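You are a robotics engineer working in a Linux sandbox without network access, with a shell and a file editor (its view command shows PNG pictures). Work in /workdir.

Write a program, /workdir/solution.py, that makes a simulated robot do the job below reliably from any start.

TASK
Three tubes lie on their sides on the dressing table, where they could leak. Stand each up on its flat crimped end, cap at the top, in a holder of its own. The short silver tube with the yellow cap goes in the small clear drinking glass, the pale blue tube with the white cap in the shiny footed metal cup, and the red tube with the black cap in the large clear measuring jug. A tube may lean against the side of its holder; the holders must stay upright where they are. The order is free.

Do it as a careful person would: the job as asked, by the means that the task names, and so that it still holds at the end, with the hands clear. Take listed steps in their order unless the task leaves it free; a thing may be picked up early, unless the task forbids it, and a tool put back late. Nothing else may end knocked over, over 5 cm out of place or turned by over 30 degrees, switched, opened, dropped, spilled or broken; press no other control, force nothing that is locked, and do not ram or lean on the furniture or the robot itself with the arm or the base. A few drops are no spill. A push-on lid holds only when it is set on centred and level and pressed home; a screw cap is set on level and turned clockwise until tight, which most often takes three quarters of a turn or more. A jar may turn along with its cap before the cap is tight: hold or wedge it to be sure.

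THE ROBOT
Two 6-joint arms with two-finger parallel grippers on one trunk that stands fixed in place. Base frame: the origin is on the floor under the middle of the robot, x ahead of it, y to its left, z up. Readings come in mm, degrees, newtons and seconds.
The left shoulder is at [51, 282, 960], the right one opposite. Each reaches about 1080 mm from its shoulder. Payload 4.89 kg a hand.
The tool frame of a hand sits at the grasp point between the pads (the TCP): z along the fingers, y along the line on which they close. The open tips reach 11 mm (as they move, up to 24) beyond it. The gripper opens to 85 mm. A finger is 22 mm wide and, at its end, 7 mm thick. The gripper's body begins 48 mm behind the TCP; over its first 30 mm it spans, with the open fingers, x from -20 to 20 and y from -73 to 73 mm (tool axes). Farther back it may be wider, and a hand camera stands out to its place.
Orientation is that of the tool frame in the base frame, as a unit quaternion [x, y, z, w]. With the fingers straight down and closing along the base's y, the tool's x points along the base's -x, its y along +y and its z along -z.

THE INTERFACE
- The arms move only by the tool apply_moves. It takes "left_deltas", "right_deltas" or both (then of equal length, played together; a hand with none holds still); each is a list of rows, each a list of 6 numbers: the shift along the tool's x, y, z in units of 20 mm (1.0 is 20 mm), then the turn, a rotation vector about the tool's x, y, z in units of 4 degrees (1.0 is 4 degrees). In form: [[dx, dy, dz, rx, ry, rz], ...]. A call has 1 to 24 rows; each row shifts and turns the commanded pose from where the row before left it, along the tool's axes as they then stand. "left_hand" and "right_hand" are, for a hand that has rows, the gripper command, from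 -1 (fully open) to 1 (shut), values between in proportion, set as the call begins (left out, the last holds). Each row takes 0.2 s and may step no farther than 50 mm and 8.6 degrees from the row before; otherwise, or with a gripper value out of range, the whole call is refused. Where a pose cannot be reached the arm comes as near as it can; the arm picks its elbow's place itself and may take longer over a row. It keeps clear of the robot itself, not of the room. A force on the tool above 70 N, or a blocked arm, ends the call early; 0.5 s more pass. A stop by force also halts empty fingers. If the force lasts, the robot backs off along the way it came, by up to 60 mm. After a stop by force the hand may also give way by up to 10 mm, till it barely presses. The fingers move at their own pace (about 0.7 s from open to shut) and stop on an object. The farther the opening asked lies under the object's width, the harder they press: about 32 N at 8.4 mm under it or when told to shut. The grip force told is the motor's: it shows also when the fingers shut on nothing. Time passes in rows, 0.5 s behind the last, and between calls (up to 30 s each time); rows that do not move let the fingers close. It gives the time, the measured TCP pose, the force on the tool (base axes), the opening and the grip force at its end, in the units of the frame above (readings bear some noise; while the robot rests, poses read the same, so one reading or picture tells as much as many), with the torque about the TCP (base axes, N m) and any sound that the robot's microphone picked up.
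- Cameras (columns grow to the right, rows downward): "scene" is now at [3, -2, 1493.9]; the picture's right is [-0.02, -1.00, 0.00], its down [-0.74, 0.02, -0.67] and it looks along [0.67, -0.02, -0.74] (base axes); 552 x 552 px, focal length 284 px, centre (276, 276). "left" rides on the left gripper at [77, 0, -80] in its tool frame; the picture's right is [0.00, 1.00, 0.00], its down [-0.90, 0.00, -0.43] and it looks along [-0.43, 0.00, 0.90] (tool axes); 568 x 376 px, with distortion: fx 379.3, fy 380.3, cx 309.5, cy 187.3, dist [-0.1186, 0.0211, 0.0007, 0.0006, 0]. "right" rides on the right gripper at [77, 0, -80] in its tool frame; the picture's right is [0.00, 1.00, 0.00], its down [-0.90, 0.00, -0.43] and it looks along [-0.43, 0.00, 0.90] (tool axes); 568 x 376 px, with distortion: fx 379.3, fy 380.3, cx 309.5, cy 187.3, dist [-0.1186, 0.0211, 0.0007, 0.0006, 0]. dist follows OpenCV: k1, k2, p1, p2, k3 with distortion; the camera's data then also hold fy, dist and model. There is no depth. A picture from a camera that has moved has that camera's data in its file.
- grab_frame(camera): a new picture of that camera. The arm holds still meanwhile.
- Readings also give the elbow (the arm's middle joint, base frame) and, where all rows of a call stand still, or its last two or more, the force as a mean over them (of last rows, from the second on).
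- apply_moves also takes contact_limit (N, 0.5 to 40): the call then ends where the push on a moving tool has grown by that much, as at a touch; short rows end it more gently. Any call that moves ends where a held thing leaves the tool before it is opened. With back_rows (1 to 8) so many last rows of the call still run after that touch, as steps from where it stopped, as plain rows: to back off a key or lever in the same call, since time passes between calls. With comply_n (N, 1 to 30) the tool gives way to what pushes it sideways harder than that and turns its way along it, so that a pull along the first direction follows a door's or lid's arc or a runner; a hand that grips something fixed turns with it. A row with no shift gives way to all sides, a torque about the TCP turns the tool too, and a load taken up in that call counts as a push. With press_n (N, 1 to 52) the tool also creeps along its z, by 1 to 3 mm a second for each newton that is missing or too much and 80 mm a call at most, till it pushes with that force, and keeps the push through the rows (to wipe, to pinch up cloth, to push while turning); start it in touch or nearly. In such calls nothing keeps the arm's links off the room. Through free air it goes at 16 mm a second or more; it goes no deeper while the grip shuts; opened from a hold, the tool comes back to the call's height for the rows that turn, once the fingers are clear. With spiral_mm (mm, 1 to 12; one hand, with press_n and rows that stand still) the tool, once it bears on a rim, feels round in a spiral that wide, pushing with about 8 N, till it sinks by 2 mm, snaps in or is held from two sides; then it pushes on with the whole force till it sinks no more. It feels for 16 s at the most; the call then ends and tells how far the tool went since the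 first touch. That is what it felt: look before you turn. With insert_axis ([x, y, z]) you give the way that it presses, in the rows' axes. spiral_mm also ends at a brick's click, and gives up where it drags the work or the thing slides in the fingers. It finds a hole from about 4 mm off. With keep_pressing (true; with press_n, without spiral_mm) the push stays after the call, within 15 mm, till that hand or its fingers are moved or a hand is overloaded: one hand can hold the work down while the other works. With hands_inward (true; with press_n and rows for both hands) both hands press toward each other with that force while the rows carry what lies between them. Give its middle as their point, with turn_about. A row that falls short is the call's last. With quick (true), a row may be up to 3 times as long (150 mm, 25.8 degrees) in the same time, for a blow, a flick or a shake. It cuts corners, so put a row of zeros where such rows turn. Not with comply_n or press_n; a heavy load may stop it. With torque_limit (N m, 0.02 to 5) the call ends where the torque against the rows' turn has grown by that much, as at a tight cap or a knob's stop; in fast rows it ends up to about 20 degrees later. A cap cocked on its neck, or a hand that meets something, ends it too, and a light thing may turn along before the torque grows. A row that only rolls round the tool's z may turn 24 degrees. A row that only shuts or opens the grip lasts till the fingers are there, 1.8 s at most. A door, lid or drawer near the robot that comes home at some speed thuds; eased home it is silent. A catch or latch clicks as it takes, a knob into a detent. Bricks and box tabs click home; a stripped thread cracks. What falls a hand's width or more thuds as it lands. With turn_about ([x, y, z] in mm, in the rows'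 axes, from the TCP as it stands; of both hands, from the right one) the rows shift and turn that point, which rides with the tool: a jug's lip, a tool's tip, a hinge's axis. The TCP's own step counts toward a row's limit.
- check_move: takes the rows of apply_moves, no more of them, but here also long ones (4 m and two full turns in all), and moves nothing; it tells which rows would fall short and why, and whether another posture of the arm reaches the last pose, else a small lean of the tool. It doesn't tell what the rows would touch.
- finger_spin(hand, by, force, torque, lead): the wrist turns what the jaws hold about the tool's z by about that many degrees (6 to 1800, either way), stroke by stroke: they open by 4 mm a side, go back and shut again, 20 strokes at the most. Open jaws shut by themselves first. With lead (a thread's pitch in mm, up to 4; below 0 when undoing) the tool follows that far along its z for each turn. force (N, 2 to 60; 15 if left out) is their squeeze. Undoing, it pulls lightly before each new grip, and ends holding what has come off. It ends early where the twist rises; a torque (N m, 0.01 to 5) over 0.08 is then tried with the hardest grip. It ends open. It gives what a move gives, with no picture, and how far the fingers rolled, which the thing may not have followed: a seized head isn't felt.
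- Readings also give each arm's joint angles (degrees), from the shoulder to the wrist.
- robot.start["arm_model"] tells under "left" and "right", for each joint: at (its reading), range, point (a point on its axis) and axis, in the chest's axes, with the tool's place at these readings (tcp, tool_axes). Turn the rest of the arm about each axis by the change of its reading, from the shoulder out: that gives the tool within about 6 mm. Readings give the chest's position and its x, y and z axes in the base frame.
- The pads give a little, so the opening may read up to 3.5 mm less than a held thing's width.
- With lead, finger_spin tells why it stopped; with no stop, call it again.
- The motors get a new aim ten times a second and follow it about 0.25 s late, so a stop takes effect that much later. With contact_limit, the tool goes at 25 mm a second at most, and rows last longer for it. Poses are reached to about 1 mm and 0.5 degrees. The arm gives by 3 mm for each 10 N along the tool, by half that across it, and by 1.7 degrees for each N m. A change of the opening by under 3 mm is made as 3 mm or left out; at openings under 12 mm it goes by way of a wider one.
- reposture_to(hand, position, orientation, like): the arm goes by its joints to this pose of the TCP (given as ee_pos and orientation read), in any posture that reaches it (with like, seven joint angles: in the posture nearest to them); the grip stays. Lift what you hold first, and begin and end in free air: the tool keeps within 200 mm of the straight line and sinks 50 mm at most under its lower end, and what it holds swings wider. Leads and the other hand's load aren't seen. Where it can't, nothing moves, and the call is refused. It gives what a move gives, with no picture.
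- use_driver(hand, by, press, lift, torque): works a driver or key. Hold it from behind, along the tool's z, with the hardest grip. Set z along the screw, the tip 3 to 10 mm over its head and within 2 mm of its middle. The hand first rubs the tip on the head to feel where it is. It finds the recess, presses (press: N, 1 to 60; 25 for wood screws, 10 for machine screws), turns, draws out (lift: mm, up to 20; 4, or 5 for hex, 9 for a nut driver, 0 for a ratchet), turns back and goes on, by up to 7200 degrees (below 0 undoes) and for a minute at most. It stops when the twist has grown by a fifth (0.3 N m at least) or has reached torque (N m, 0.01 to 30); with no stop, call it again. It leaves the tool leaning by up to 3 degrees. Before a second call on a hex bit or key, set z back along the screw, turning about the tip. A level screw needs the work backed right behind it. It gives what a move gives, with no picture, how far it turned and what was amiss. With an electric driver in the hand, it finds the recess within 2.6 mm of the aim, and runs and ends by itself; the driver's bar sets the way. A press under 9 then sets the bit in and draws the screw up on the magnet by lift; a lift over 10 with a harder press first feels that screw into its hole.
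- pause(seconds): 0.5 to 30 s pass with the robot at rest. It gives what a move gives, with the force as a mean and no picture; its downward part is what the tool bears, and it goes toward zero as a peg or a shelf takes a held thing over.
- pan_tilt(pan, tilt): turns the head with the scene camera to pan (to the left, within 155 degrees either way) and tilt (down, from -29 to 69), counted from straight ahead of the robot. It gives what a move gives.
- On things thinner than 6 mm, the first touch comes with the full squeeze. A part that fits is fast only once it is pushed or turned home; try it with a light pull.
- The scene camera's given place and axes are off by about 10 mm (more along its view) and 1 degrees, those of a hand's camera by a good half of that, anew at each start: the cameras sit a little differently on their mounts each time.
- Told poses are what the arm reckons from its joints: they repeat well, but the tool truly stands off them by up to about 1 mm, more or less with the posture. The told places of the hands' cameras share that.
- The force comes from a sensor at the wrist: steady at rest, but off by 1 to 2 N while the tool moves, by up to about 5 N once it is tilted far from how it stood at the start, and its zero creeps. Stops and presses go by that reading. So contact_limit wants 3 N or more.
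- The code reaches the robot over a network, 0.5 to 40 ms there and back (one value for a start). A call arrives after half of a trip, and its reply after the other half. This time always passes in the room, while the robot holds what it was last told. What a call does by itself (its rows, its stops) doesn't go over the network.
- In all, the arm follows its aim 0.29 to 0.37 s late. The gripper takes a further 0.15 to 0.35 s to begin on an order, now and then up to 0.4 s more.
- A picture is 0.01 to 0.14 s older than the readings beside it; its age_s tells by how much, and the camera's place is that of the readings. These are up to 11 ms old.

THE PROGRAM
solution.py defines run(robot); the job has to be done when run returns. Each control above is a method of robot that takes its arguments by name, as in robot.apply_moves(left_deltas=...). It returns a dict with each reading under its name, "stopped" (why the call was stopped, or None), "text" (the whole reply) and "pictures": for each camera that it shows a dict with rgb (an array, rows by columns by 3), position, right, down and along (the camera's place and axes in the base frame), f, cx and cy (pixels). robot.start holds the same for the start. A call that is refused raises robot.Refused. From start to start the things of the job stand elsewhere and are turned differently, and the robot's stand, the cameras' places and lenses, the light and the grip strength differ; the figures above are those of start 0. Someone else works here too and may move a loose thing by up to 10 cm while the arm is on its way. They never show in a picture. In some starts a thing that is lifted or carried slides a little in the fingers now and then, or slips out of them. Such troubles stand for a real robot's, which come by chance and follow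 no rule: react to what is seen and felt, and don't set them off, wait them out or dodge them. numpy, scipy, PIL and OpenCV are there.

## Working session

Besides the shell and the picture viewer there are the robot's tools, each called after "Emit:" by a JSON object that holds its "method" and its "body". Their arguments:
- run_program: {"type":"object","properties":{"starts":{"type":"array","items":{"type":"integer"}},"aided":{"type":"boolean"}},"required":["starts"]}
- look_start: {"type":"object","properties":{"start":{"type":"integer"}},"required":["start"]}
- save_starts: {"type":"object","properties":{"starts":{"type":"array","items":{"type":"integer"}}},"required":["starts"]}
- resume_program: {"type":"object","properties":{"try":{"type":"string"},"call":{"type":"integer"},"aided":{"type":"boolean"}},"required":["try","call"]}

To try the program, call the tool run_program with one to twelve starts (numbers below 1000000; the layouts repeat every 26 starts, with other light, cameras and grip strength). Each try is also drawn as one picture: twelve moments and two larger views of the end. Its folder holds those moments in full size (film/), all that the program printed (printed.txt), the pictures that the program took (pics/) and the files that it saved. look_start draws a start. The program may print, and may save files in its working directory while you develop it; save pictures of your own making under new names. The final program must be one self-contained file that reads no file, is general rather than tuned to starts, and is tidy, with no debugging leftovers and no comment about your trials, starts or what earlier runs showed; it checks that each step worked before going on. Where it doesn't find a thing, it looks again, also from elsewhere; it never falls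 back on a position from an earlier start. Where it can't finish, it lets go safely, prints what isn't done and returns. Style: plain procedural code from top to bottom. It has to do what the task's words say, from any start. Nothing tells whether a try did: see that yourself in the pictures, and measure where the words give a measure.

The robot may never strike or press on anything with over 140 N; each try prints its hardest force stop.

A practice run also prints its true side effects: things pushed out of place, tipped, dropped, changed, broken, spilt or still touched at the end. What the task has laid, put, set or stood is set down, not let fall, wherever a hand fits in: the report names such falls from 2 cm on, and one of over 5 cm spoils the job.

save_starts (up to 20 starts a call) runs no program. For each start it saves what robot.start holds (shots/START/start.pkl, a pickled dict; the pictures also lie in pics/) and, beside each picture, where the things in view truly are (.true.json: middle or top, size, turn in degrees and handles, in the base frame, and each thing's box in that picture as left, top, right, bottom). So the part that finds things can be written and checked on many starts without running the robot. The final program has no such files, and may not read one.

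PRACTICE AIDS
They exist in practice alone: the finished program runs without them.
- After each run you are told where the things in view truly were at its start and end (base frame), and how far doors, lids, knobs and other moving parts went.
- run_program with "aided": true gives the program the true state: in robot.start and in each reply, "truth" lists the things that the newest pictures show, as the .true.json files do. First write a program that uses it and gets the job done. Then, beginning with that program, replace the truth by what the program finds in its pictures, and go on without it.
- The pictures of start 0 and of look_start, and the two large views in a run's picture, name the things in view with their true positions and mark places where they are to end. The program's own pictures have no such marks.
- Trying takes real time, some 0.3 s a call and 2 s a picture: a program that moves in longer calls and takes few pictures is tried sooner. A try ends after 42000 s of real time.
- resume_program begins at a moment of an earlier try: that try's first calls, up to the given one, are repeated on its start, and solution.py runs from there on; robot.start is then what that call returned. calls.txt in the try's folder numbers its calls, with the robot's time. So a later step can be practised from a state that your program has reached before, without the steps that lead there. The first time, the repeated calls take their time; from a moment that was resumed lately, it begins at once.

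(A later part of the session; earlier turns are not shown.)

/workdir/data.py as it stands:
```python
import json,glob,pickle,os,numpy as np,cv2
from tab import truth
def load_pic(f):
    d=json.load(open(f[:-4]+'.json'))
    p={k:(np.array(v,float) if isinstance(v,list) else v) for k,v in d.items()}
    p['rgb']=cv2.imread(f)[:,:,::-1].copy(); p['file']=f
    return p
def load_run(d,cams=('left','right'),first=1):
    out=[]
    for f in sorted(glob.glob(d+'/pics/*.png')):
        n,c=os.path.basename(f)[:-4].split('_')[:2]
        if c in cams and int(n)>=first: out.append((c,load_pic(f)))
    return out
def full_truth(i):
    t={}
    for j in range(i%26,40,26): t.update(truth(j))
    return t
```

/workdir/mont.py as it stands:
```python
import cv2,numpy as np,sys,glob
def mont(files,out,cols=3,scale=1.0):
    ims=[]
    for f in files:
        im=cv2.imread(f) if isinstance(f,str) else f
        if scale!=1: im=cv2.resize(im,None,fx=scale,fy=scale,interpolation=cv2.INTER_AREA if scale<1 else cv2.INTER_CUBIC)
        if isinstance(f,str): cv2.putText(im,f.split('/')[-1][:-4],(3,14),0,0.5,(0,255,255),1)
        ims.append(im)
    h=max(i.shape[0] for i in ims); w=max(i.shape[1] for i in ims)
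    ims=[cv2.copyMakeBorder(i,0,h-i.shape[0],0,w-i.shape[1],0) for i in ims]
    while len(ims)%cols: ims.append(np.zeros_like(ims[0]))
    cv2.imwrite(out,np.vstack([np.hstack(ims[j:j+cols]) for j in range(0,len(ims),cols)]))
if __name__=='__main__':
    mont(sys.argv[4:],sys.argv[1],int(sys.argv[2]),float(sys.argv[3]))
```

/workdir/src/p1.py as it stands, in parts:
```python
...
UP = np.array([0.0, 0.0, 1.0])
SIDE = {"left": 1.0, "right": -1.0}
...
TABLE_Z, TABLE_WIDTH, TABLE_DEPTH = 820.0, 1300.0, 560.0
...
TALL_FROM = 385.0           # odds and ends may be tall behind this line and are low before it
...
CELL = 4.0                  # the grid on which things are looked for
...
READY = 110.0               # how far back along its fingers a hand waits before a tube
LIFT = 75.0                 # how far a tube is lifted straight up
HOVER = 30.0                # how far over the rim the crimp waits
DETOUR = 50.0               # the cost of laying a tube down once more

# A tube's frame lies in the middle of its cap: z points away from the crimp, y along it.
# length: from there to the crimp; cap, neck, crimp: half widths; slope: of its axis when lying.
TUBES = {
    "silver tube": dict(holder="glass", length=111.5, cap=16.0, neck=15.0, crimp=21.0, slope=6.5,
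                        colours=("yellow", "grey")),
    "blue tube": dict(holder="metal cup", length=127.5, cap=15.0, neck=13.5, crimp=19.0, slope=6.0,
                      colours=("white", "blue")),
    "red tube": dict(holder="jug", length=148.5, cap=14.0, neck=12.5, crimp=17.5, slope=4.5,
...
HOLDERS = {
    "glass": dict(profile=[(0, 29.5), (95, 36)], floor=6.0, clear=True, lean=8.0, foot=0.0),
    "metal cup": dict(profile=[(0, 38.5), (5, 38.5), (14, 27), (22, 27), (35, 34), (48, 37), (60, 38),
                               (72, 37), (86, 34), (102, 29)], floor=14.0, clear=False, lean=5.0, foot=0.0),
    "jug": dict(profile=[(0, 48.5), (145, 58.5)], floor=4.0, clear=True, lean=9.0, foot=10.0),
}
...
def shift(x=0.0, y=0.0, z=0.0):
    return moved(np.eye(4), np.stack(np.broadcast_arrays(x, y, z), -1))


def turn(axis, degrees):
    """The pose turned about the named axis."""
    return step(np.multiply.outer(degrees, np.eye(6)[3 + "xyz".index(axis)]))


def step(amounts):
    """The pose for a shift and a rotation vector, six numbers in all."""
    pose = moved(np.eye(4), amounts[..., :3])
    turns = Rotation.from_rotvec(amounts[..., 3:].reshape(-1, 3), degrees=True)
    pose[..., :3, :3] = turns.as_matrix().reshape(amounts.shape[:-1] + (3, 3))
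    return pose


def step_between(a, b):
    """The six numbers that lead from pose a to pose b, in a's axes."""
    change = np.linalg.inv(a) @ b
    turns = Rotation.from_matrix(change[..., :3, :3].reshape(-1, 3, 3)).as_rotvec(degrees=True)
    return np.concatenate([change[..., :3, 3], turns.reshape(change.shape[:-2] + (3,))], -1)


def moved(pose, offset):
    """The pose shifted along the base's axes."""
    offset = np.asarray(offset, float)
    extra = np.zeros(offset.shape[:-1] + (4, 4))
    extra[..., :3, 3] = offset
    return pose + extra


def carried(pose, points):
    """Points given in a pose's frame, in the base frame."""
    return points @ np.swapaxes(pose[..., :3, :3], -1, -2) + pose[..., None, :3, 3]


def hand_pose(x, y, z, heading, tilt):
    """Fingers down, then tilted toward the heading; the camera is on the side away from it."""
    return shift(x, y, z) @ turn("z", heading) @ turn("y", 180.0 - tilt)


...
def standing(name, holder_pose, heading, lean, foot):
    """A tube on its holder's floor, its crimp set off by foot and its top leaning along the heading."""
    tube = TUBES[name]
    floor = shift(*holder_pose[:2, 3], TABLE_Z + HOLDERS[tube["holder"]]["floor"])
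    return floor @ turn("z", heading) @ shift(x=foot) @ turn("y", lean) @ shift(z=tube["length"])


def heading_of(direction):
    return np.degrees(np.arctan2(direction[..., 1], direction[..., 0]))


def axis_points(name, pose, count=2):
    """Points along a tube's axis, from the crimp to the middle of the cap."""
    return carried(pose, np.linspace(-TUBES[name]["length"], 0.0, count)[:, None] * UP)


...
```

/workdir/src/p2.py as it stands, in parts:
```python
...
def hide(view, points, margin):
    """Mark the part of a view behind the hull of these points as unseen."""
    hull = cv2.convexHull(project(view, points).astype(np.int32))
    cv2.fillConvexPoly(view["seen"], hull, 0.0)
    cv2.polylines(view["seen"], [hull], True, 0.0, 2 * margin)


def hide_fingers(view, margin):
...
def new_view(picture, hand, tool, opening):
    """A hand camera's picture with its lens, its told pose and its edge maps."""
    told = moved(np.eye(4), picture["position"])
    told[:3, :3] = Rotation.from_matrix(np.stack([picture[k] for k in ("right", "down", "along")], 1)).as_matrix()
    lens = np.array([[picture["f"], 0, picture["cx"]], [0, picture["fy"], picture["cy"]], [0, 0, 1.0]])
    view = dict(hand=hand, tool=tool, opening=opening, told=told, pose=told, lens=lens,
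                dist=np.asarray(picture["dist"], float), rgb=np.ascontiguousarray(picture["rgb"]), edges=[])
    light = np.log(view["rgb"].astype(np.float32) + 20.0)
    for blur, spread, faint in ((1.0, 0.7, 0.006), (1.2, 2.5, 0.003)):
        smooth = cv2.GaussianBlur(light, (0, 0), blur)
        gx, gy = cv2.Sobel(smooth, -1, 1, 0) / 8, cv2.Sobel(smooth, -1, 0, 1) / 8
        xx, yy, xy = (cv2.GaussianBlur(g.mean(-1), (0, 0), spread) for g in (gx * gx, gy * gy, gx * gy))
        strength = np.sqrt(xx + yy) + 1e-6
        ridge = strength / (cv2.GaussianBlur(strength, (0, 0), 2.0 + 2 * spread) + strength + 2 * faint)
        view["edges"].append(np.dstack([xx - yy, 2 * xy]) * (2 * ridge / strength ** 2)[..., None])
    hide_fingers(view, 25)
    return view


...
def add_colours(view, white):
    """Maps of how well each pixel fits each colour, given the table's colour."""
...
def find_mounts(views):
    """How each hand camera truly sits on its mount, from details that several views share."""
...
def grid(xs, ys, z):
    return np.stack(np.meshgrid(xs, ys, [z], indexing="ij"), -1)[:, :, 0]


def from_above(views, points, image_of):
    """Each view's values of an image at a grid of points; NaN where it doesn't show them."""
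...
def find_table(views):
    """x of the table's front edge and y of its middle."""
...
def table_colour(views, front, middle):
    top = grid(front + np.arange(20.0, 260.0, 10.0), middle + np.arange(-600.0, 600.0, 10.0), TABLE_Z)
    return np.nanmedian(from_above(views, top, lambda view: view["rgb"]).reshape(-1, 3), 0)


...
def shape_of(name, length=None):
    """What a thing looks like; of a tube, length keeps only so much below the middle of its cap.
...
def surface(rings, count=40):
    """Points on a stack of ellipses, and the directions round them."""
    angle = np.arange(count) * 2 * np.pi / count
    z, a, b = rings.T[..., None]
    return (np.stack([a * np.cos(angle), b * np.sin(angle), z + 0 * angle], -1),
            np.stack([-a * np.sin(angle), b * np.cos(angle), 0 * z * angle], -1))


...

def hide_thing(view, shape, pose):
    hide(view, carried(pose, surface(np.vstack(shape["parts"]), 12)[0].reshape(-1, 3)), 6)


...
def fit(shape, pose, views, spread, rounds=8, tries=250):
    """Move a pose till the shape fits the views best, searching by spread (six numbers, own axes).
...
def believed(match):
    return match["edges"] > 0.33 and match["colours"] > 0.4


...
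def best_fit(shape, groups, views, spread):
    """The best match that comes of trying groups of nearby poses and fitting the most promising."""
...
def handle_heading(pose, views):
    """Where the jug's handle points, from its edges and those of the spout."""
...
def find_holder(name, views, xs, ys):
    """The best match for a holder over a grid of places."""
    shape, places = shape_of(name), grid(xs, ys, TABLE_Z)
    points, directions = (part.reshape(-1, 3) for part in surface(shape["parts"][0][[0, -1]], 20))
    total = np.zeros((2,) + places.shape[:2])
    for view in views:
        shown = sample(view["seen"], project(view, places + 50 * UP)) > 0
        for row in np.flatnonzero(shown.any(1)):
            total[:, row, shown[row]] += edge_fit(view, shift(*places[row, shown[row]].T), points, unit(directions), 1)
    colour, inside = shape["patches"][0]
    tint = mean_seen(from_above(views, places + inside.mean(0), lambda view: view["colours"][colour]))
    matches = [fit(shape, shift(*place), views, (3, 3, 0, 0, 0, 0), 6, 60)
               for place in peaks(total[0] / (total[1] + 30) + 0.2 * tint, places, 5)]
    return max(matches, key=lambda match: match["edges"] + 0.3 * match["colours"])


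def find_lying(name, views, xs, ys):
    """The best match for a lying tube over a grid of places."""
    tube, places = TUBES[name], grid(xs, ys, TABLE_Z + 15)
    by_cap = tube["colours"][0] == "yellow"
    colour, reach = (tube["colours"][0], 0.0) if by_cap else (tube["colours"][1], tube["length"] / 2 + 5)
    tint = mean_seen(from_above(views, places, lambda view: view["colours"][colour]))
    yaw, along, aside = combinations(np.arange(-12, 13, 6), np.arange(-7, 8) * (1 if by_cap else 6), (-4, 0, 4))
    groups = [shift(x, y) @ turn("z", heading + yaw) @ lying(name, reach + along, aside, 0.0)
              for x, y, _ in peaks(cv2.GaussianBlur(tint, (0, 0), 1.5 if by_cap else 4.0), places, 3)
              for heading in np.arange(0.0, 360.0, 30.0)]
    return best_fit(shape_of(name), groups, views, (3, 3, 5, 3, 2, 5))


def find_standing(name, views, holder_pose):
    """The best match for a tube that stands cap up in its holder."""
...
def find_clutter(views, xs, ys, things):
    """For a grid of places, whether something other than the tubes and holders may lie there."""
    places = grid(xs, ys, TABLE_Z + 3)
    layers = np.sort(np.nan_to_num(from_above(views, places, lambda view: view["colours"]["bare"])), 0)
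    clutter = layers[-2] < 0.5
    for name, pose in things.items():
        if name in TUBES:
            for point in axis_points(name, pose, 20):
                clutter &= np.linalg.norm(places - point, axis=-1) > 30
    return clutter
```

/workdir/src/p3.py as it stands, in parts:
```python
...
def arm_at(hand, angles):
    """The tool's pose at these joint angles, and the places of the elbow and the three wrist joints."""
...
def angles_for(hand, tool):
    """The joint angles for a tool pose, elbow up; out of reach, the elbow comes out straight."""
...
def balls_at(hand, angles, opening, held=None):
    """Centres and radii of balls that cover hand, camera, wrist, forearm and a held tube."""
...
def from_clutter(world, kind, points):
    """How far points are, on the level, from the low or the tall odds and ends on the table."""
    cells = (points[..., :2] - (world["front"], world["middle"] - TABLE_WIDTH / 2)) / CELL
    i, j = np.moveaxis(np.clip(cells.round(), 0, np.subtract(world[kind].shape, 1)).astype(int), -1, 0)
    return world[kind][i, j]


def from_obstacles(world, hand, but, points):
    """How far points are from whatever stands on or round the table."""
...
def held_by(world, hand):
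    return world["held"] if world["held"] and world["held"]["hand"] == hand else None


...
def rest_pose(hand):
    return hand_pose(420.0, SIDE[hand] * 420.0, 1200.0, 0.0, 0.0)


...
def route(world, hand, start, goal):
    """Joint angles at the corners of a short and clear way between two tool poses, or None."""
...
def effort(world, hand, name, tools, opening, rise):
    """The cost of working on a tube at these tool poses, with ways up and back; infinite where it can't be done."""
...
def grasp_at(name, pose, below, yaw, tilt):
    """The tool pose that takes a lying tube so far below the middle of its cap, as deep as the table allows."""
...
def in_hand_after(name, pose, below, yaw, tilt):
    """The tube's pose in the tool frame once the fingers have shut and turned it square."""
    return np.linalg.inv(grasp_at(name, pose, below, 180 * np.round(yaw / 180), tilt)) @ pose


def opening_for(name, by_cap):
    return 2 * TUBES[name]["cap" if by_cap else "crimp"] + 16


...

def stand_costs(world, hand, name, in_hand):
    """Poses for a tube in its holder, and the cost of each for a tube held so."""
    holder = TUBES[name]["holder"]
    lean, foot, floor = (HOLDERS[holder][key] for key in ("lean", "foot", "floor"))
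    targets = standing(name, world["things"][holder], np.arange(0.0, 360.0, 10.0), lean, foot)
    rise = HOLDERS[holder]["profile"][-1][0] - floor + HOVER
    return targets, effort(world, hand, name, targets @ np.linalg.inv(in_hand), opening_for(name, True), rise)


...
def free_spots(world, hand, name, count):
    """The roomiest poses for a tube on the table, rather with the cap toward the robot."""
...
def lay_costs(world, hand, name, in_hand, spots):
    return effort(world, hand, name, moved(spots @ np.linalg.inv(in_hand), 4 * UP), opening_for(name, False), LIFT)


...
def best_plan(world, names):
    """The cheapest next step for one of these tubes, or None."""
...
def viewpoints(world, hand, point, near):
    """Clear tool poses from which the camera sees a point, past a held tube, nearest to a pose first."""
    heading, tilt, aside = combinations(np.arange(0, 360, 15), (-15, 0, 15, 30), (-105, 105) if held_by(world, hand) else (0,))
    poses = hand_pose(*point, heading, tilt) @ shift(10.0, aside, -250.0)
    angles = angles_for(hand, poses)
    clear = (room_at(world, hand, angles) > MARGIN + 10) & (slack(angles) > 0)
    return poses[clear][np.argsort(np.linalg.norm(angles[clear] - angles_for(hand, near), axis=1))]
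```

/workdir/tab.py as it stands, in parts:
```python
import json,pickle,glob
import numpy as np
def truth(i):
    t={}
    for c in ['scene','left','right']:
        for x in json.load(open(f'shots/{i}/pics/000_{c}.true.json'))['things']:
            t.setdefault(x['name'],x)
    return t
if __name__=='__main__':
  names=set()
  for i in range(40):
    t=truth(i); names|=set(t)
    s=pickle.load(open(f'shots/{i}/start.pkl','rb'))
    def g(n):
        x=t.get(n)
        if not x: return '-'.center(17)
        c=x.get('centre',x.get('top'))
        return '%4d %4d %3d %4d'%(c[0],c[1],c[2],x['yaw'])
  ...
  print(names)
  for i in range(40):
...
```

```bash
cd /workdir; cat > src/p4.py <<'E'


# ---------------------------------------------------------------- moving

def tool_pose(world, hand):
    pose = shift(*world["readings"][hand + "_ee_pos"])
    pose[:3, :3] = Rotation.from_quat(world["readings"][hand + "_orientation"]).as_matrix()
    return pose


def distance(a, b):
    return np.linalg.norm(a[:3, 3] - b[:3, 3])


def require(condition, trouble):
    if not condition:
        raise RuntimeError(trouble)


def release_record(world):
    """Note that the held tube has left the hand, about where the hand is."""
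    held, world["held"] = world["held"], None
    world["things"][held["name"]] = tool_pose(world, held["hand"]) @ held["in_hand"]


def play(world, paths, **options):
    """Lead hands through lists of poses, one a row, and let them settle. Returns why they stopped, or None."""
    count, rows = max(map(len, paths.values())) + 1, {}
    for hand, path in paths.items():
        poses = np.array([tool_pose(world, hand), *path] + [path[-1]] * (count - len(path)))
        rows[hand + "_deltas"] = step_between(poses[:-1], poses[1:]) / (20, 20, 20, 4, 4, 4)
    for first in range(0, count, 24):
        reply = world["robot"].apply_moves(**{key: part[first:first + 24].tolist() for key, part in rows.items()}, **options)
        world["readings"].update(reply)
        held = world["held"]
        if held and reply[held["hand"] + "_width"] < TUBES[held["name"]]["neck"]:
            release_record(world)
            raise RuntimeError(f"the {held['name']} slipped out of the fingers")
        if reply["stopped"]:
            return reply["stopped"]
    return None


def row_count(steps, stride):
    """How many rows it takes for the longest of these steps."""
    return max(np.linalg.norm(steps[..., :3], axis=-1).max() / stride, np.linalg.norm(steps[..., 3:], axis=-1).max() / 7.0)


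def joint_line(hand, first, last):
    """The tool's poses along a straight line in joint angles, with a rest at the end."""
    poses = arm_at(hand, np.linspace(first, last, 21))[0]
    count = int(20 * row_count(step_between(poses[:-1], poses[1:]), 35.0)) + 1
    return list(arm_at(hand, np.linspace(first, last, count + 1)[1:])[0]) + [poses[-1]]


def swing(world, goals):
    """Move hands, high over the table, straight in their joints."""
    stopped = play(world, {hand: joint_line(hand, angles_for(hand, tool_pose(world, hand)), angles_for(hand, goal))
                           for hand, goal in goals.items()})
    require(not stopped, f"an arm was held up: {stopped}")


def travel(world, hand, goal):
    """Move a hand to a pose round all that is in the way."""
    corners = route(world, hand, tool_pose(world, hand), goal)
    require(corners is not None, "there is no clear way for the arm")
    legs = [joint_line(hand, a, b) for a, b in zip(corners, corners[1:]) if abs(a - b).max() > 1e-6]
    stopped = play(world, {hand: sum(legs, []) + [goal]})
    require(not stopped and distance(tool_pose(world, hand), goal) < 6, f"the arm was held up: {stopped}")


def glide(world, hand, goal, stride=15.0, **options):
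    """Move a hand along a straight line. Returns how far short of the goal it ended."""
    start = tool_pose(world, hand)
    whole = step_between(start, goal)
    shares = np.linspace(0.0, 1.0, int(row_count(whole, stride)) + 2)[1:]
    play(world, {hand: start @ step(shares[:, None] * whole)}, **options)
    return distance(tool_pose(world, hand), goal)


def set_fingers(world, hand, opening):
    """Ask for an opening; returns the one that the fingers come to."""
    rows = [[0.0] * 6] * 3
    world["readings"].update(world["robot"].apply_moves(**{hand + "_deltas": rows, hand + "_hand": 1 - opening / 42.5}))
    return world["readings"][hand + "_width"]


def retire(world):
    """Bring both hands to rest, clear of the table."""
    for hand in SIDE:
        if distance(tool_pose(world, hand), rest_pose(hand)) > 6:
            travel(world, hand, rest_pose(hand))
        if not held_by(world, hand) and world["readings"][hand + "_width"] < 80:
            set_fingers(world, hand, 85.0)


# ---------------------------------------------------------------- looking

def take_picture(world, hand):
    picture = world["robot"].grab_frame(camera=hand)["pictures"][hand]
    view = new_view(picture, hand, tool_pose(world, hand), world["readings"][hand + "_width"])
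    hide_hand(world, view, 25)
    return view


def hide_hand(world, view, margin):
    hide_fingers(view, margin)
    held = held_by(world, view["hand"])
    if held:
        hide_thing(view, shape_of(held["name"]), view["tool"] @ held["in_hand"], margin)


def correct(world, view):
    """Put a view's camera where it truly sits."""
    view["pose"] = view["told"] @ world["mounts"][view["hand"]]
    hide_hand(world, view, 6)


def look(world, hand):
    view = take_picture(world, hand)
    correct(world, view)
    add_colours(view, world["white"][hand])
    return view


def look_at(world, hand, point, near):
    """A view of a point from close by, or None where the hand can't get one."""
    poses = viewpoints(world, hand, point, near)
    if len(poses) == 0:
        return None
    travel(world, hand, poses[0])
    return look(world, hand)


def calibrate(world, views):
    """Learn the cameras' mounts, the table's place and its colour in each camera from a round of views."""
    world["mounts"] = find_mounts(views)
    for view in views:
        correct(world, view)
    world["front"], world["middle"] = find_table(views)
    world["white"] = {hand: table_colour([view for view in views if view["hand"] == hand], world["front"], world["middle"])
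                      for hand in SIDE}
    for view in views:
        add_colours(view, world["white"][view["hand"]])


def take_stock(world, views):
    """Find the holders, the tubes and the odds and ends in these views. Returns what is missing."""
    xs = world["front"] + np.arange(0.0, TABLE_DEPTH, CELL)
    ys = world["middle"] + np.arange(-TABLE_WIDTH / 2, TABLE_WIDTH / 2, CELL)
    wanted = [name for name in [*HOLDERS, *TUBES] if not (world["held"] and world["held"]["name"] == name)]
    things = world["things"] = {}
    for name in wanted:
        matches = [(find_holder if name in HOLDERS else find_lying)(name, views, xs, ys)]
        if name in TUBES and TUBES[name]["holder"] in things:
            matches.append(find_standing(name, views, things[TUBES[name]["holder"]]))
        if any(map(believed, matches)):
            things[name] = max(filter(believed, matches), key=merit)["pose"]
    clutter = find_clutter(views, xs, ys, things)
    world["low"] = CELL * distance_transform_edt(~clutter)
    world["tall"] = CELL * distance_transform_edt(~(clutter & (xs > world["front"] + TALL_FROM)[:, None]))
    return [name for name in wanted if name not in things]


def survey(world):
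    """Look the whole table over with both hands; if something is missing, look again from closer by."""
    views = []
    for x, y, z, heading, tilt in SURVEY:
        swing(world, {hand: hand_pose(x, side * y, z, side * heading, tilt) for hand, side in SIDE.items()})
        views += [take_picture(world, hand) for hand in SIDE]
    swing(world, {hand: rest_pose(hand) for hand in SIDE})
    calibrate(world, views)
    if take_stock(world, views):
        for hand, side in SIDE.items():
            for ahead, aside in ((120, 480), (330, 480), (330, 160), (120, 160)):
                point = (world["front"] + ahead, world["middle"] + side * aside, TABLE_Z + 60)
                views.append(look_at(world, hand, point, tool_pose(world, hand)))
            travel(world, hand, rest_pose(hand))
        take_stock(world, [view for view in views if view])


def confirm(world, name, view):
    """Make sure that a holder or a lying tube is still in its place, and note that place more closely."""
    pose = world["things"][name]
    match = fit(shape_of(name), pose, [view], (2.5, 2.5, 0, 0, 0, 0) if name in HOLDERS else (0, 2.5, 2.5, 1.5, 0, 0))
    require(believed(match) and distance(match["pose"], pose) < 8, f"the {name} is no longer where it was")
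    world["things"][name] = match["pose"]


def check_hold(world):
    """See how the held tube sits in the fingers now."""
    held = world["held"]
    view = look(world, held["hand"])
    hide_fingers(view, 6)
    shape, pose = shape_of(held["name"]), view["tool"] @ held["in_hand"]
    match = max((fit(shape, pose, [view], np.multiply((2, 0.5, 2, 0.7, 2, 5), scale)) for scale in (1, 3)), key=merit)
    require(believed(match), f"the {held['name']} can't be made out in the fingers")
    held["in_hand"] = np.linalg.inv(view["tool"]) @ match["pose"]


# ---------------------------------------------------------------- the job

def is_standing(world, name):
    return name in world["things"] and world["things"][name][2, 2] > 0.8


def pick(world, plan):
    """Take a lying tube with the planned grip and lift it."""
    hand, name, grip, by_cap = plan["hand"], plan["name"], plan["grip"], plan["spot"] is None
    tool, opening = grasp_at(name, world["things"][name], *grip), opening_for(name, by_cap)
    world["failed"].append(tool[:3, 3])
    set_fingers(world, hand, opening)
    travel(world, hand, tool @ shift(z=-READY))
    for back in (45.0, 0.0):
        confirm(world, name, look(world, hand))
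        tool = grasp_at(name, world["things"][name], *grip)
        short = glide(world, hand, tool @ shift(z=-back), 4.0, contact_limit=5.0)
        require(short < 3, f"the fingers met something on their way to the {name}")
    width = set_fingers(world, hand, 0.0)
    if not 2 * TUBES[name]["neck"] - 4 < width < opening - 11:
        set_fingers(world, hand, opening)
        raise RuntimeError(f"the fingers didn't close on the {name} as they should")
    world["failed"].pop()
    world["held"] = dict(hand=hand, name=name, spot=plan["spot"], tries=0,
                         in_hand=in_hand_after(name, world["things"].pop(name), *grip))
    glide(world, hand, moved(tool, LIFT * UP))


def lower(world, tool):
    """Lower the held tube till it touches, expected at this tool pose. Returns how far above that it was."""
    hand = world["held"]["hand"]
    if glide(world, hand, moved(tool, 8 * UP), 3.0, contact_limit=4.0) < 2:
        glide(world, hand, moved(tool, -8 * UP), 1.0, contact_limit=3.0)
    return tool_pose(world, hand)[2, 3] - tool[2, 3]


def let_go(world):
    hand = world["held"]["hand"]
    release_record(world)
    set_fingers(world, hand, world["readings"][hand + "_width"] + 14)
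    glide(world, hand, tool_pose(world, hand) @ shift(z=-60.0), 8.0)


def stand(world):
    """Stand the held tube in its holder."""
    held = world["held"]
    hand, name, holder = held["hand"], held["name"], TUBES[held["name"]]["holder"]
    require(holder in world["things"], f"the {holder} isn't to be seen")
    check_hold(world)
    targets, costs = stand_costs(world, hand, name, held["in_hand"])
    turning = angles_for(hand, targets @ np.linalg.inv(held["in_hand"])) - angles_for(hand, tool_pose(world, hand))
    choice = (costs + 0.02 * np.linalg.norm(turning, axis=1)).argmin()
    require(np.isfinite(costs[choice]), f"the hand can't get at the {holder}")
    rise = hover_height(holder) * UP

    above = moved(targets[choice] @ np.linalg.inv(held["in_hand"]), rise)
    view = look_at(world, hand, world["things"][holder][:3, 3] + 60 * UP, above)
    if view:
        confirm(world, holder, view)
    travel(world, hand, above)
    check_hold(world)
    targets, costs = stand_costs(world, hand, name, held["in_hand"])
    require(np.isfinite(costs[choice]), f"the {name} has shifted in the fingers")
    tool = targets[choice] @ np.linalg.inv(held["in_hand"])
    glide(world, hand, moved(tool, rise))

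    require(lower(world, tool) < 20, f"the {name} met something on its way into the {holder}")
    confirm(world, holder, look(world, hand))
    let_go(world)


def lay(world):
    """Lay the held tube on the table, on its planned spot if it has one."""
    held = world["held"]
    hand, name = held["hand"], held["name"]
    spots = held["spot"][None] if held["spot"] is not None and held["tries"] < 2 else free_spots(world, hand, name, 200)
    costs = lay_costs(world, hand, name, held["in_hand"], spots) + 0.1 * np.arange(len(spots))
    require(np.isfinite(costs).any(), f"there is no room to lay the {name} down")
    tool = spots[costs.argmin()] @ np.linalg.inv(held["in_hand"])
    travel(world, hand, moved(tool, LIFT * UP))
    require(lower(world, tool) < 15, f"the {name} met something on its way down")
    let_go(world)


def put_down(world):
    """Stand the held tube; lay it down if that was the plan or standing it has failed again and again."""
    held = world["held"]
    held["tries"] += 1
    if held["spot"] is None and held["tries"] <= 3:
        stand(world)
    else:
        lay(world)


def run(robot):
    world = dict(robot=robot, readings=dict(robot.start), things={}, held=None, failed=[])
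    for number in range(ROUNDS):
        try:
            if "low" in world:
                retire(world)
            survey(world)
            if not world["held"]:
                lying_tubes = [name for name, tube in TUBES.items() if name in world["things"]
                               and tube["holder"] in world["things"] and not is_standing(world, name)]
                plan = best_plan(world, lying_tubes) if lying_tubes and number < ROUNDS - 5 else None
                if plan is None:
                    break
                pick(world, plan)
            put_down(world)
        except (RuntimeError, robot.Refused) as trouble:
            print(f"Looking again: {trouble}.")
    for name, tube in TUBES.items():
        print(f"The {name} stands in the {tube['holder']}." if is_standing(world, name)
              else f"Not done: the {name} isn't seen standing in the {tube['holder']}.")
E
python3 - <<'E'
import re
p='/workdir/src/'
s=open(p+'p1.py').read()
s=s.replace('''DETOUR = 50.0               # the cost of laying a tube down once more
''','''DETOUR = 50.0               # the cost of laying a tube down once more
ROUNDS = 20                 # of looking and acting, at the most

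# Where the left hand looks the table over from: x, y, z, heading and tilt. The right one mirrors it.
SURVEY = [(520, 330, 1130, 0, 20), (600, 430, 1250, 0, 0), (760, 430, 1220, -70, 0),
          (740, 300, 1200, 0, -15), (760, 180, 1220, 70, 0), (620, 150, 1250, 0, 3)]
''')
open(p+'p1.py','w').write(s)
s=open(p+'p2.py').read()
s=s.replace('''def hide_thing(view, shape, pose):
    hide(view, carried(pose, surface(np.vstack(shape["parts"]), 12)[0].reshape(-1, 3)), 6)''','''def hide_thing(view, shape, pose, margin):
    hide(view, carried(pose, surface(np.vstack(shape["parts"]), 12)[0].reshape(-1, 3)), margin)''')
s=s.replace('''    hide_fingers(view, 25)
    return view''','''    return view''')
s=s.replace('''    return max(matches, key=lambda match: match["edges"] + 0.3 * match["colours"])
''','''    match = max(matches, key=lambda match: match["edges"] + 0.3 * match["colours"])
    if name == "jug":
        match["pose"] = match["pose"] @ turn("z", handle_heading(match["pose"], views))
    return match
''')
s=s.replace('''    return best_fit(shape_of(name), groups, views, (3, 3, 5, 3, 2, 5))
''','''    match = best_fit(shape_of(name), groups, views, (3, 3, 5, 3, 2, 5))
    match["pose"][2, 3] = max(match["pose"][2, 3], TABLE_Z + tube["cap"])
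    return match
''')
s=s.replace('''    for name, pose in things.items():
        if name in TUBES:
            for point in axis_points(name, pose, 20):
                clutter &= np.linalg.norm(places - point, axis=-1) > 30
    return clutter''','''    for name, pose in things.items():
        if name in TUBES:
            points, radius = axis_points(name, pose, 20), 30.0
        else:
            points, radius = [pose[:3, 3]], np.max(HOLDERS[name]["profile"], 0)[1] + 15
        for point in points:
            clutter &= np.linalg.norm((places - point)[..., :2], axis=-1) > radius
    return clutter''')
open(p+'p2.py','w').write(s)
s=open(p+'p3.py').read()
s=s.replace('''    lean, foot, floor = (HOLDERS[holder][key] for key in ("lean", "foot", "floor"))
    targets = standing(name, world["things"][holder], np.arange(0.0, 360.0, 10.0), lean, foot)
    rise = HOLDERS[holder]["profile"][-1][0] - floor + HOVER
    return targets, effort(world, hand, name, targets @ np.linalg.inv(in_hand), opening_for(name, True), rise)
''','''    targets = standing(name, world["things"][holder], np.arange(0.0, 360.0, 10.0), HOLDERS[holder]["lean"], HOLDERS[holder]["foot"])
    return targets, effort(world, hand, name, targets @ np.linalg.inv(in_hand), opening_for(name, True), hover_height(holder))
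''')
s=s.replace('''def stand_costs(''','''def hover_height(holder):
    return HOLDERS[holder]["profile"][-1][0] - HOLDERS[holder]["floor"] + HOVER


def stand_costs(''')
open(p+'p3.py','w').write(s)
E
cat > ev2.py <<'E'
import sys,time,pickle,os
from data import *
exec(''.join(open(f'src/p{k}.py').read() for k in (1,2,3,4)))
CAMT=shift(77,0,-80)@turn('y',-25.42)@turn('z',90)
TN={'silver tube':'foot cream','blue tube':'hand cream','red tube':'hair gloss','glass':'rinse cup','metal cup':'tumbler','jug':'jug'}
def view_of(c,p,opening=85.0):
    T=np.eye(4); T[:3,:3]=np.stack([p['right'],p['down'],p['along']],1); T[:3,3]=p['position']
    v=new_view(p,c,T@np.linalg.inv(CAMT),opening); hide_fingers(v,25); return v
def world_of(d):
    f='v/world_'+os.path.basename(d)+'.pkl'
    if os.path.exists(f): return pickle.load(open(f,'rb'))
    w=dict(things={},held=None,failed=[],readings={'left_width':85.0,'right_width':85.0})
    V=[view_of(c,p) for c,p in load_run(d)[:12]]
    calibrate(w,V); take_stock(w,V); pickle.dump(w,open(f,'wb')); return w
def dry(w,verbose=True):
    out=[]; todo=list(TUBES); ok=True
    for k in range(8):
        if not todo: break
        t0=time.time(); p=best_plan(w,todo)
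        if p is None: out.append('NOPLAN '+str(todo)); ok=False; break
        h,n,g=p['hand'],p['name'],p['grip']; pose=w['things'][n]; tool=grasp_at(n,pose,*g)
        w['readings'][h+'_width']=opening_for(n,p['spot'] is None)
        s='%s %s %s c%.0f'%(n[0],h[0],g.astype(int),p['cost'])
        if route(w,h,rest_pose(h),tool@shift(z=-READY)) is None: s+=' NOROUTE1'; ok=False
        ih=in_hand_after(n,pose,*g); w['held']=dict(hand=h,name=n,in_hand=ih); del w['things'][n]; w['readings'][h+'_width']=30.0
        a=moved(tool,LIFT*UP)
        if p['spot'] is None:
            T,c=stand_costs(w,h,n,ih); tg=T[c.argmin()]; hd=TUBES[n]['holder']; b=moved(tg@np.linalg.inv(ih),hover_height(hd)*UP); todo.remove(n)
            vp=viewpoints(w,h,w['things'][hd][:3,3]+60*UP,b)
            if len(vp)==0: s+=' NOVIEW'
            else:
                if route(w,h,a,vp[0]) is None: s+=' NOROUTE2v'; ok=False
                a=vp[0]
        else: tg=p['spot']; b=moved(tg@np.linalg.inv(ih),LIFT*UP); s+=' RELAY->%s %.0f'%(tg[:2,3].round(),heading_of(tg[:3,2]))
        if route(w,h,a,b) is None: s+=' NOROUTE2'; ok=False
        w['held']=None; w['things'][n]=tg; w['readings'][h+'_width']=44.0
        if route(w,h,tg@np.linalg.inv(ih)@shift(z=-60.0),rest_pose(h)) is None: s+=' NOROUTE3'; ok=False
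        out.append(s+' %.0fs'%(time.time()-t0))
    return ok,out
if __name__=='__main__':
  for d in sys.argv[1:]:
    print(d.split('start')[-1],' | '.join(dry(world_of(d))[1]),flush=True)
E
(python3 ev2.py runs/005_start{0,1,2,3,4,5} > v/e1.txt 2>&1 &  python3 ev2.py runs/005_start{6,7,8,9,10,11} > v/e2.txt 2>&1; wait); cat v/e1.txt v/e2.txt
```

```text
0 b l [54  0 15] c59 RELAY->[660. 156.] -150 7s | b l [  3   0 -42] c1 1s | s l [37  0  0] c82 RELAY->[700.  -4.] -120 5s | s r [  3   0 -48] c31 0s | r r [37  0  0] c88 RELAY->[660. 116.] 180 3s | r r [  3   0 -42] c37 0s
1 b l [  3   0 -30] c11 1s | s l [  3   0 -42] c38 0s | r l [37  0 15] c91 RELAY->[700. -10.] -120 3s | r r [  3   0 -42] c37 0s
2 s l [  3   0 -42] c40 1s | b l [ 37 180 -30] c61 RELAY->[698. -18.] -120 3s | b l [  3   0 -42] c2 1s | r r [122   0  15] c120 RELAY->[658.  62.] 150 1s | r r [  3   0 -36] c40 0s
3 s l [  3  -8 -48] c46 1s | b l [37  0  0] c52 RELAY->[788. 162.] -150 4s | b l [  3   0 -42] c1 0s | r r [  3  -8 -24] c86 3s
4 b l [71  0 15] c64 RELAY->[758. 362.] -120 7s | b l [  3   0 -42] c1 1s | s l [  3  -8 -36] c70 5s | r r [71  0  0] c102 RELAY->[ 758. -118.] 150 NOROUTE2 2s | r r [  3   0 -42] c37 0s
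5 b l [  3   0 -42] c1 1s | s l [  3   8 -42] c50 5s | r r [37  0 15] c91 RELAY->[708. -88.] 150 3s | r r [  3   0 -42] c37 0s
6 s l [37  0 15] c85 RELAY->[758. 180.] -90 6s | s l [  3   0 -42] c32 1s | r r [37  0  0] c88 RELAY->[758. -20.] 150 3s | r r [  3   0 -42] c37 1s | NOPLAN ['blue tube']
7 b l [  3   0 -42] c13 1s | s l [37  0 15] c85 RELAY->[748. 198.] -150 4s | s l [  3   0 -48] c31 0s | r r [37  0 15] c92 RELAY->[ 748. -162.] 150 3s | r r [  3   0 -42] c37 0s
8 b r [  3   0 -30] c16 1s | s l [  3   0 -42] c30 0s | r r [37  0  0] c88 RELAY->[738. -20.] 150 3s | r r [  3   0 -42] c37 0s
9 b l [  3  -8 -18] c36 1s | s r [  3  -8 -36] c54 5s | r r [37  0  0] c88 RELAY->[710. -90.] 150 2s | r r [  3   0 -42] c37 0s
10 b l [88  0 15] c69 RELAY->[708. 100.] -150 5s | b l [  3   0 -42] c1 1s | r r [37  0 15] c92 RELAY->[ 708. -140.] 150 3s | r r [  3   0 -42] c37 0s | NOPLAN ['silver tube']
11 b l [37  0  0] c58 RELAY->[658. 102.] -150 7s | b l [  3   0 -42] c1 1s | s r [  3  -8 -48] c50 0s | r r [37  0 15] c94 RELAY->[778. -18.] 120 3s | r r [  3   0 -36] c40 0s
```

```bash
cd /workdir; cat > d2.py <<'E'
from ev2 import *
def parts(world, hand, name, tools, opening, rise):
    line = [moved(tools, up * UP) for up in np.linspace(0.0, rise, 5)] + [tools @ shift(z=-back) for back in (25.0, 60.0, READY)]
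    angles = angles_for(hand, np.array(line))
    centres, radii = balls_at(hand, angles, opening)
    g=(from_obstacles(world, hand, name, centres) - radii).min(0)
    height = centres[..., 2] - radii - TABLE_Z
    clutter = np.where(height < LOW, from_clutter(world, "low", centres) - radii, np.inf).min((0, -1))
    sl=np.minimum(angles - JOINT_RANGES[:, 0], JOINT_RANGES[:, 1] - angles).min(0)
    return g.min(-1),g.argmin(-1),clutter,sl.min(-1),sl.argmin(-1),height.min((0,-1))
if __name__=='__main__':
  for i in sys.argv[1:]:
    w=world_of('runs/005_start'+i)
    for n in TUBES:
        p=w['things'][n]; print(i,n,p[:2,3].round(),round(heading_of(p[:3,2])))
        for h in SIDE:
            T=grasp_at(n,p,3.0,0.0,np.array([-42,-30,-18.]))
            r=parts(w,h,n,T,opening_for(n,True),LIFT)
            if r[3].max()>-10: print('   ',h,' | '.join('room %.0f b%d clut %.0f slack %.0f j%d h %.1f'%tuple(x[k] for x in r) for k in range(3)))
E
python3 d2.py 0 4 7 10 11
```

```text
0 silver tube [846.  65.] -10
0 blue tube [966. 258.] -9
0 red tube [ 816. -198.] -2
4 silver tube [840. 187.] -116
    left room -7 b29 clut 122 slack 18 j4 h 5.0 | room 17 b29 clut 119 slack 30 j4 h 5.3 | room 42 b29 clut 119 slack 39 j2 h 5.9
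    right room -7 b29 clut 122 slack 23 j5 h 5.0 | room 17 b29 clut 119 slack 16 j2 h 5.3 | room 40 b29 clut 123 slack -15 j2 h 5.5
4 blue tube [881. 340.] 18
4 red tube [826. -28.] 122
    left room -23 b32 clut 152 slack 26 j5 h 4.8 | room -24 b29 clut 151 slack 27 j5 h 5.0 | room -24 b28 clut 150 slack 28 j5 h 5.2
    right room -23 b32 clut 152 slack 18 j4 h 4.8 | room -24 b29 clut 151 slack 21 j2 h 5.0 | room -24 b28 clut 150 slack 20 j2 h 5.2
7 silver tube [981. 191.] 0
7 blue tube [833. 265.] -166
    left room 23 b4 clut 144 slack 5 j5 h 4.9 | room 19 b4 clut 141 slack 6 j5 h 5.1 | room 16 b4 clut 132 slack 6 j5 h 5.3
    right room -11 b43 clut 144 slack 7 j2 h 4.9 | room 22 b4 clut 143 slack -15 j2 h 4.5 | room 38 b4 clut 157 slack -15 j2 h 0.2
7 red tube [956. -65.] -4
10 silver tube [911. 267.] 102
    left room -36 b11 clut 50 slack 18 j4 h 5.0 | room -39 b11 clut 51 slack 30 j4 h 5.3 | room -40 b25 clut 47 slack 31 j2 h 5.4
10 blue tube [884. 331.] 52
10 red tube [ 869. -280.] -86
    right room -43 b27 clut 19 slack 20 j4 h 4.8 | room -36 b27 clut 15 slack 31 j4 h 5.0 | room -37 b28 clut 14 slack 34 j2 h 5.2
11 silver tube [715.   6.] 165
    left room 8 b5 clut 65 slack -3 j5 h 5.0 | room 2 b6 clut 73 slack -3 j5 h 5.3 | room 0 b20 clut 78 slack -3 j5 h 5.4
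    right room 8 b5 clut 65 slack 28 j4 h 5.0 | room 2 b6 clut 73 slack 31 j5 h 5.3 | room 0 b20 clut 78 slack 31 j5 h 5.4
11 blue tube [816.  83.] -8
11 red tube [ 618. -443.] -102
    right room -28 b6 clut 157 slack 22 j4 h 4.8 | room -29 b6 clut 166 slack 32 j4 h 5.0 | room -27 b32 clut 174 slack 42 j2 h 5.2
```

```bash
cd /workdir; cat > d3.py <<'E'
from ev2 import *
from mont import mont
ims=[]
for i in sys.argv[1:]:
    d='runs/005_start'+i; w=world_of(d)
    V=[view_of(c,p) for c,p in load_run(d)[:12]]
    for v in V: correct(w,v)
    xs,ys=w['front']+np.arange(0,560,1.6),w['middle']+np.arange(-650,650,1.6)
    P=grid(xs,ys,TABLE_Z+3)
    L=np.array([from_above([v],P,lambda v:v['rgb'])[0]/w['white'][v['hand']]*200 for v in V])
    im=np.nan_to_num(np.nanmedian(L,0)).clip(0,255).astype(np.uint8)[...,::-1].copy()
    c=from_clutter(w,'low',P)==0
    im[c]=im[c]*0.6+np.array([0,0,100]); im[int(385/1.6)]=(255,0,0)
    ims.append(im[::-1,::-1].copy())
mont(ims,'v/a.png',2)
E
python3 d3.py 0 4 6 7 10 11 2>/dev/null
```

```text
(no output)
```

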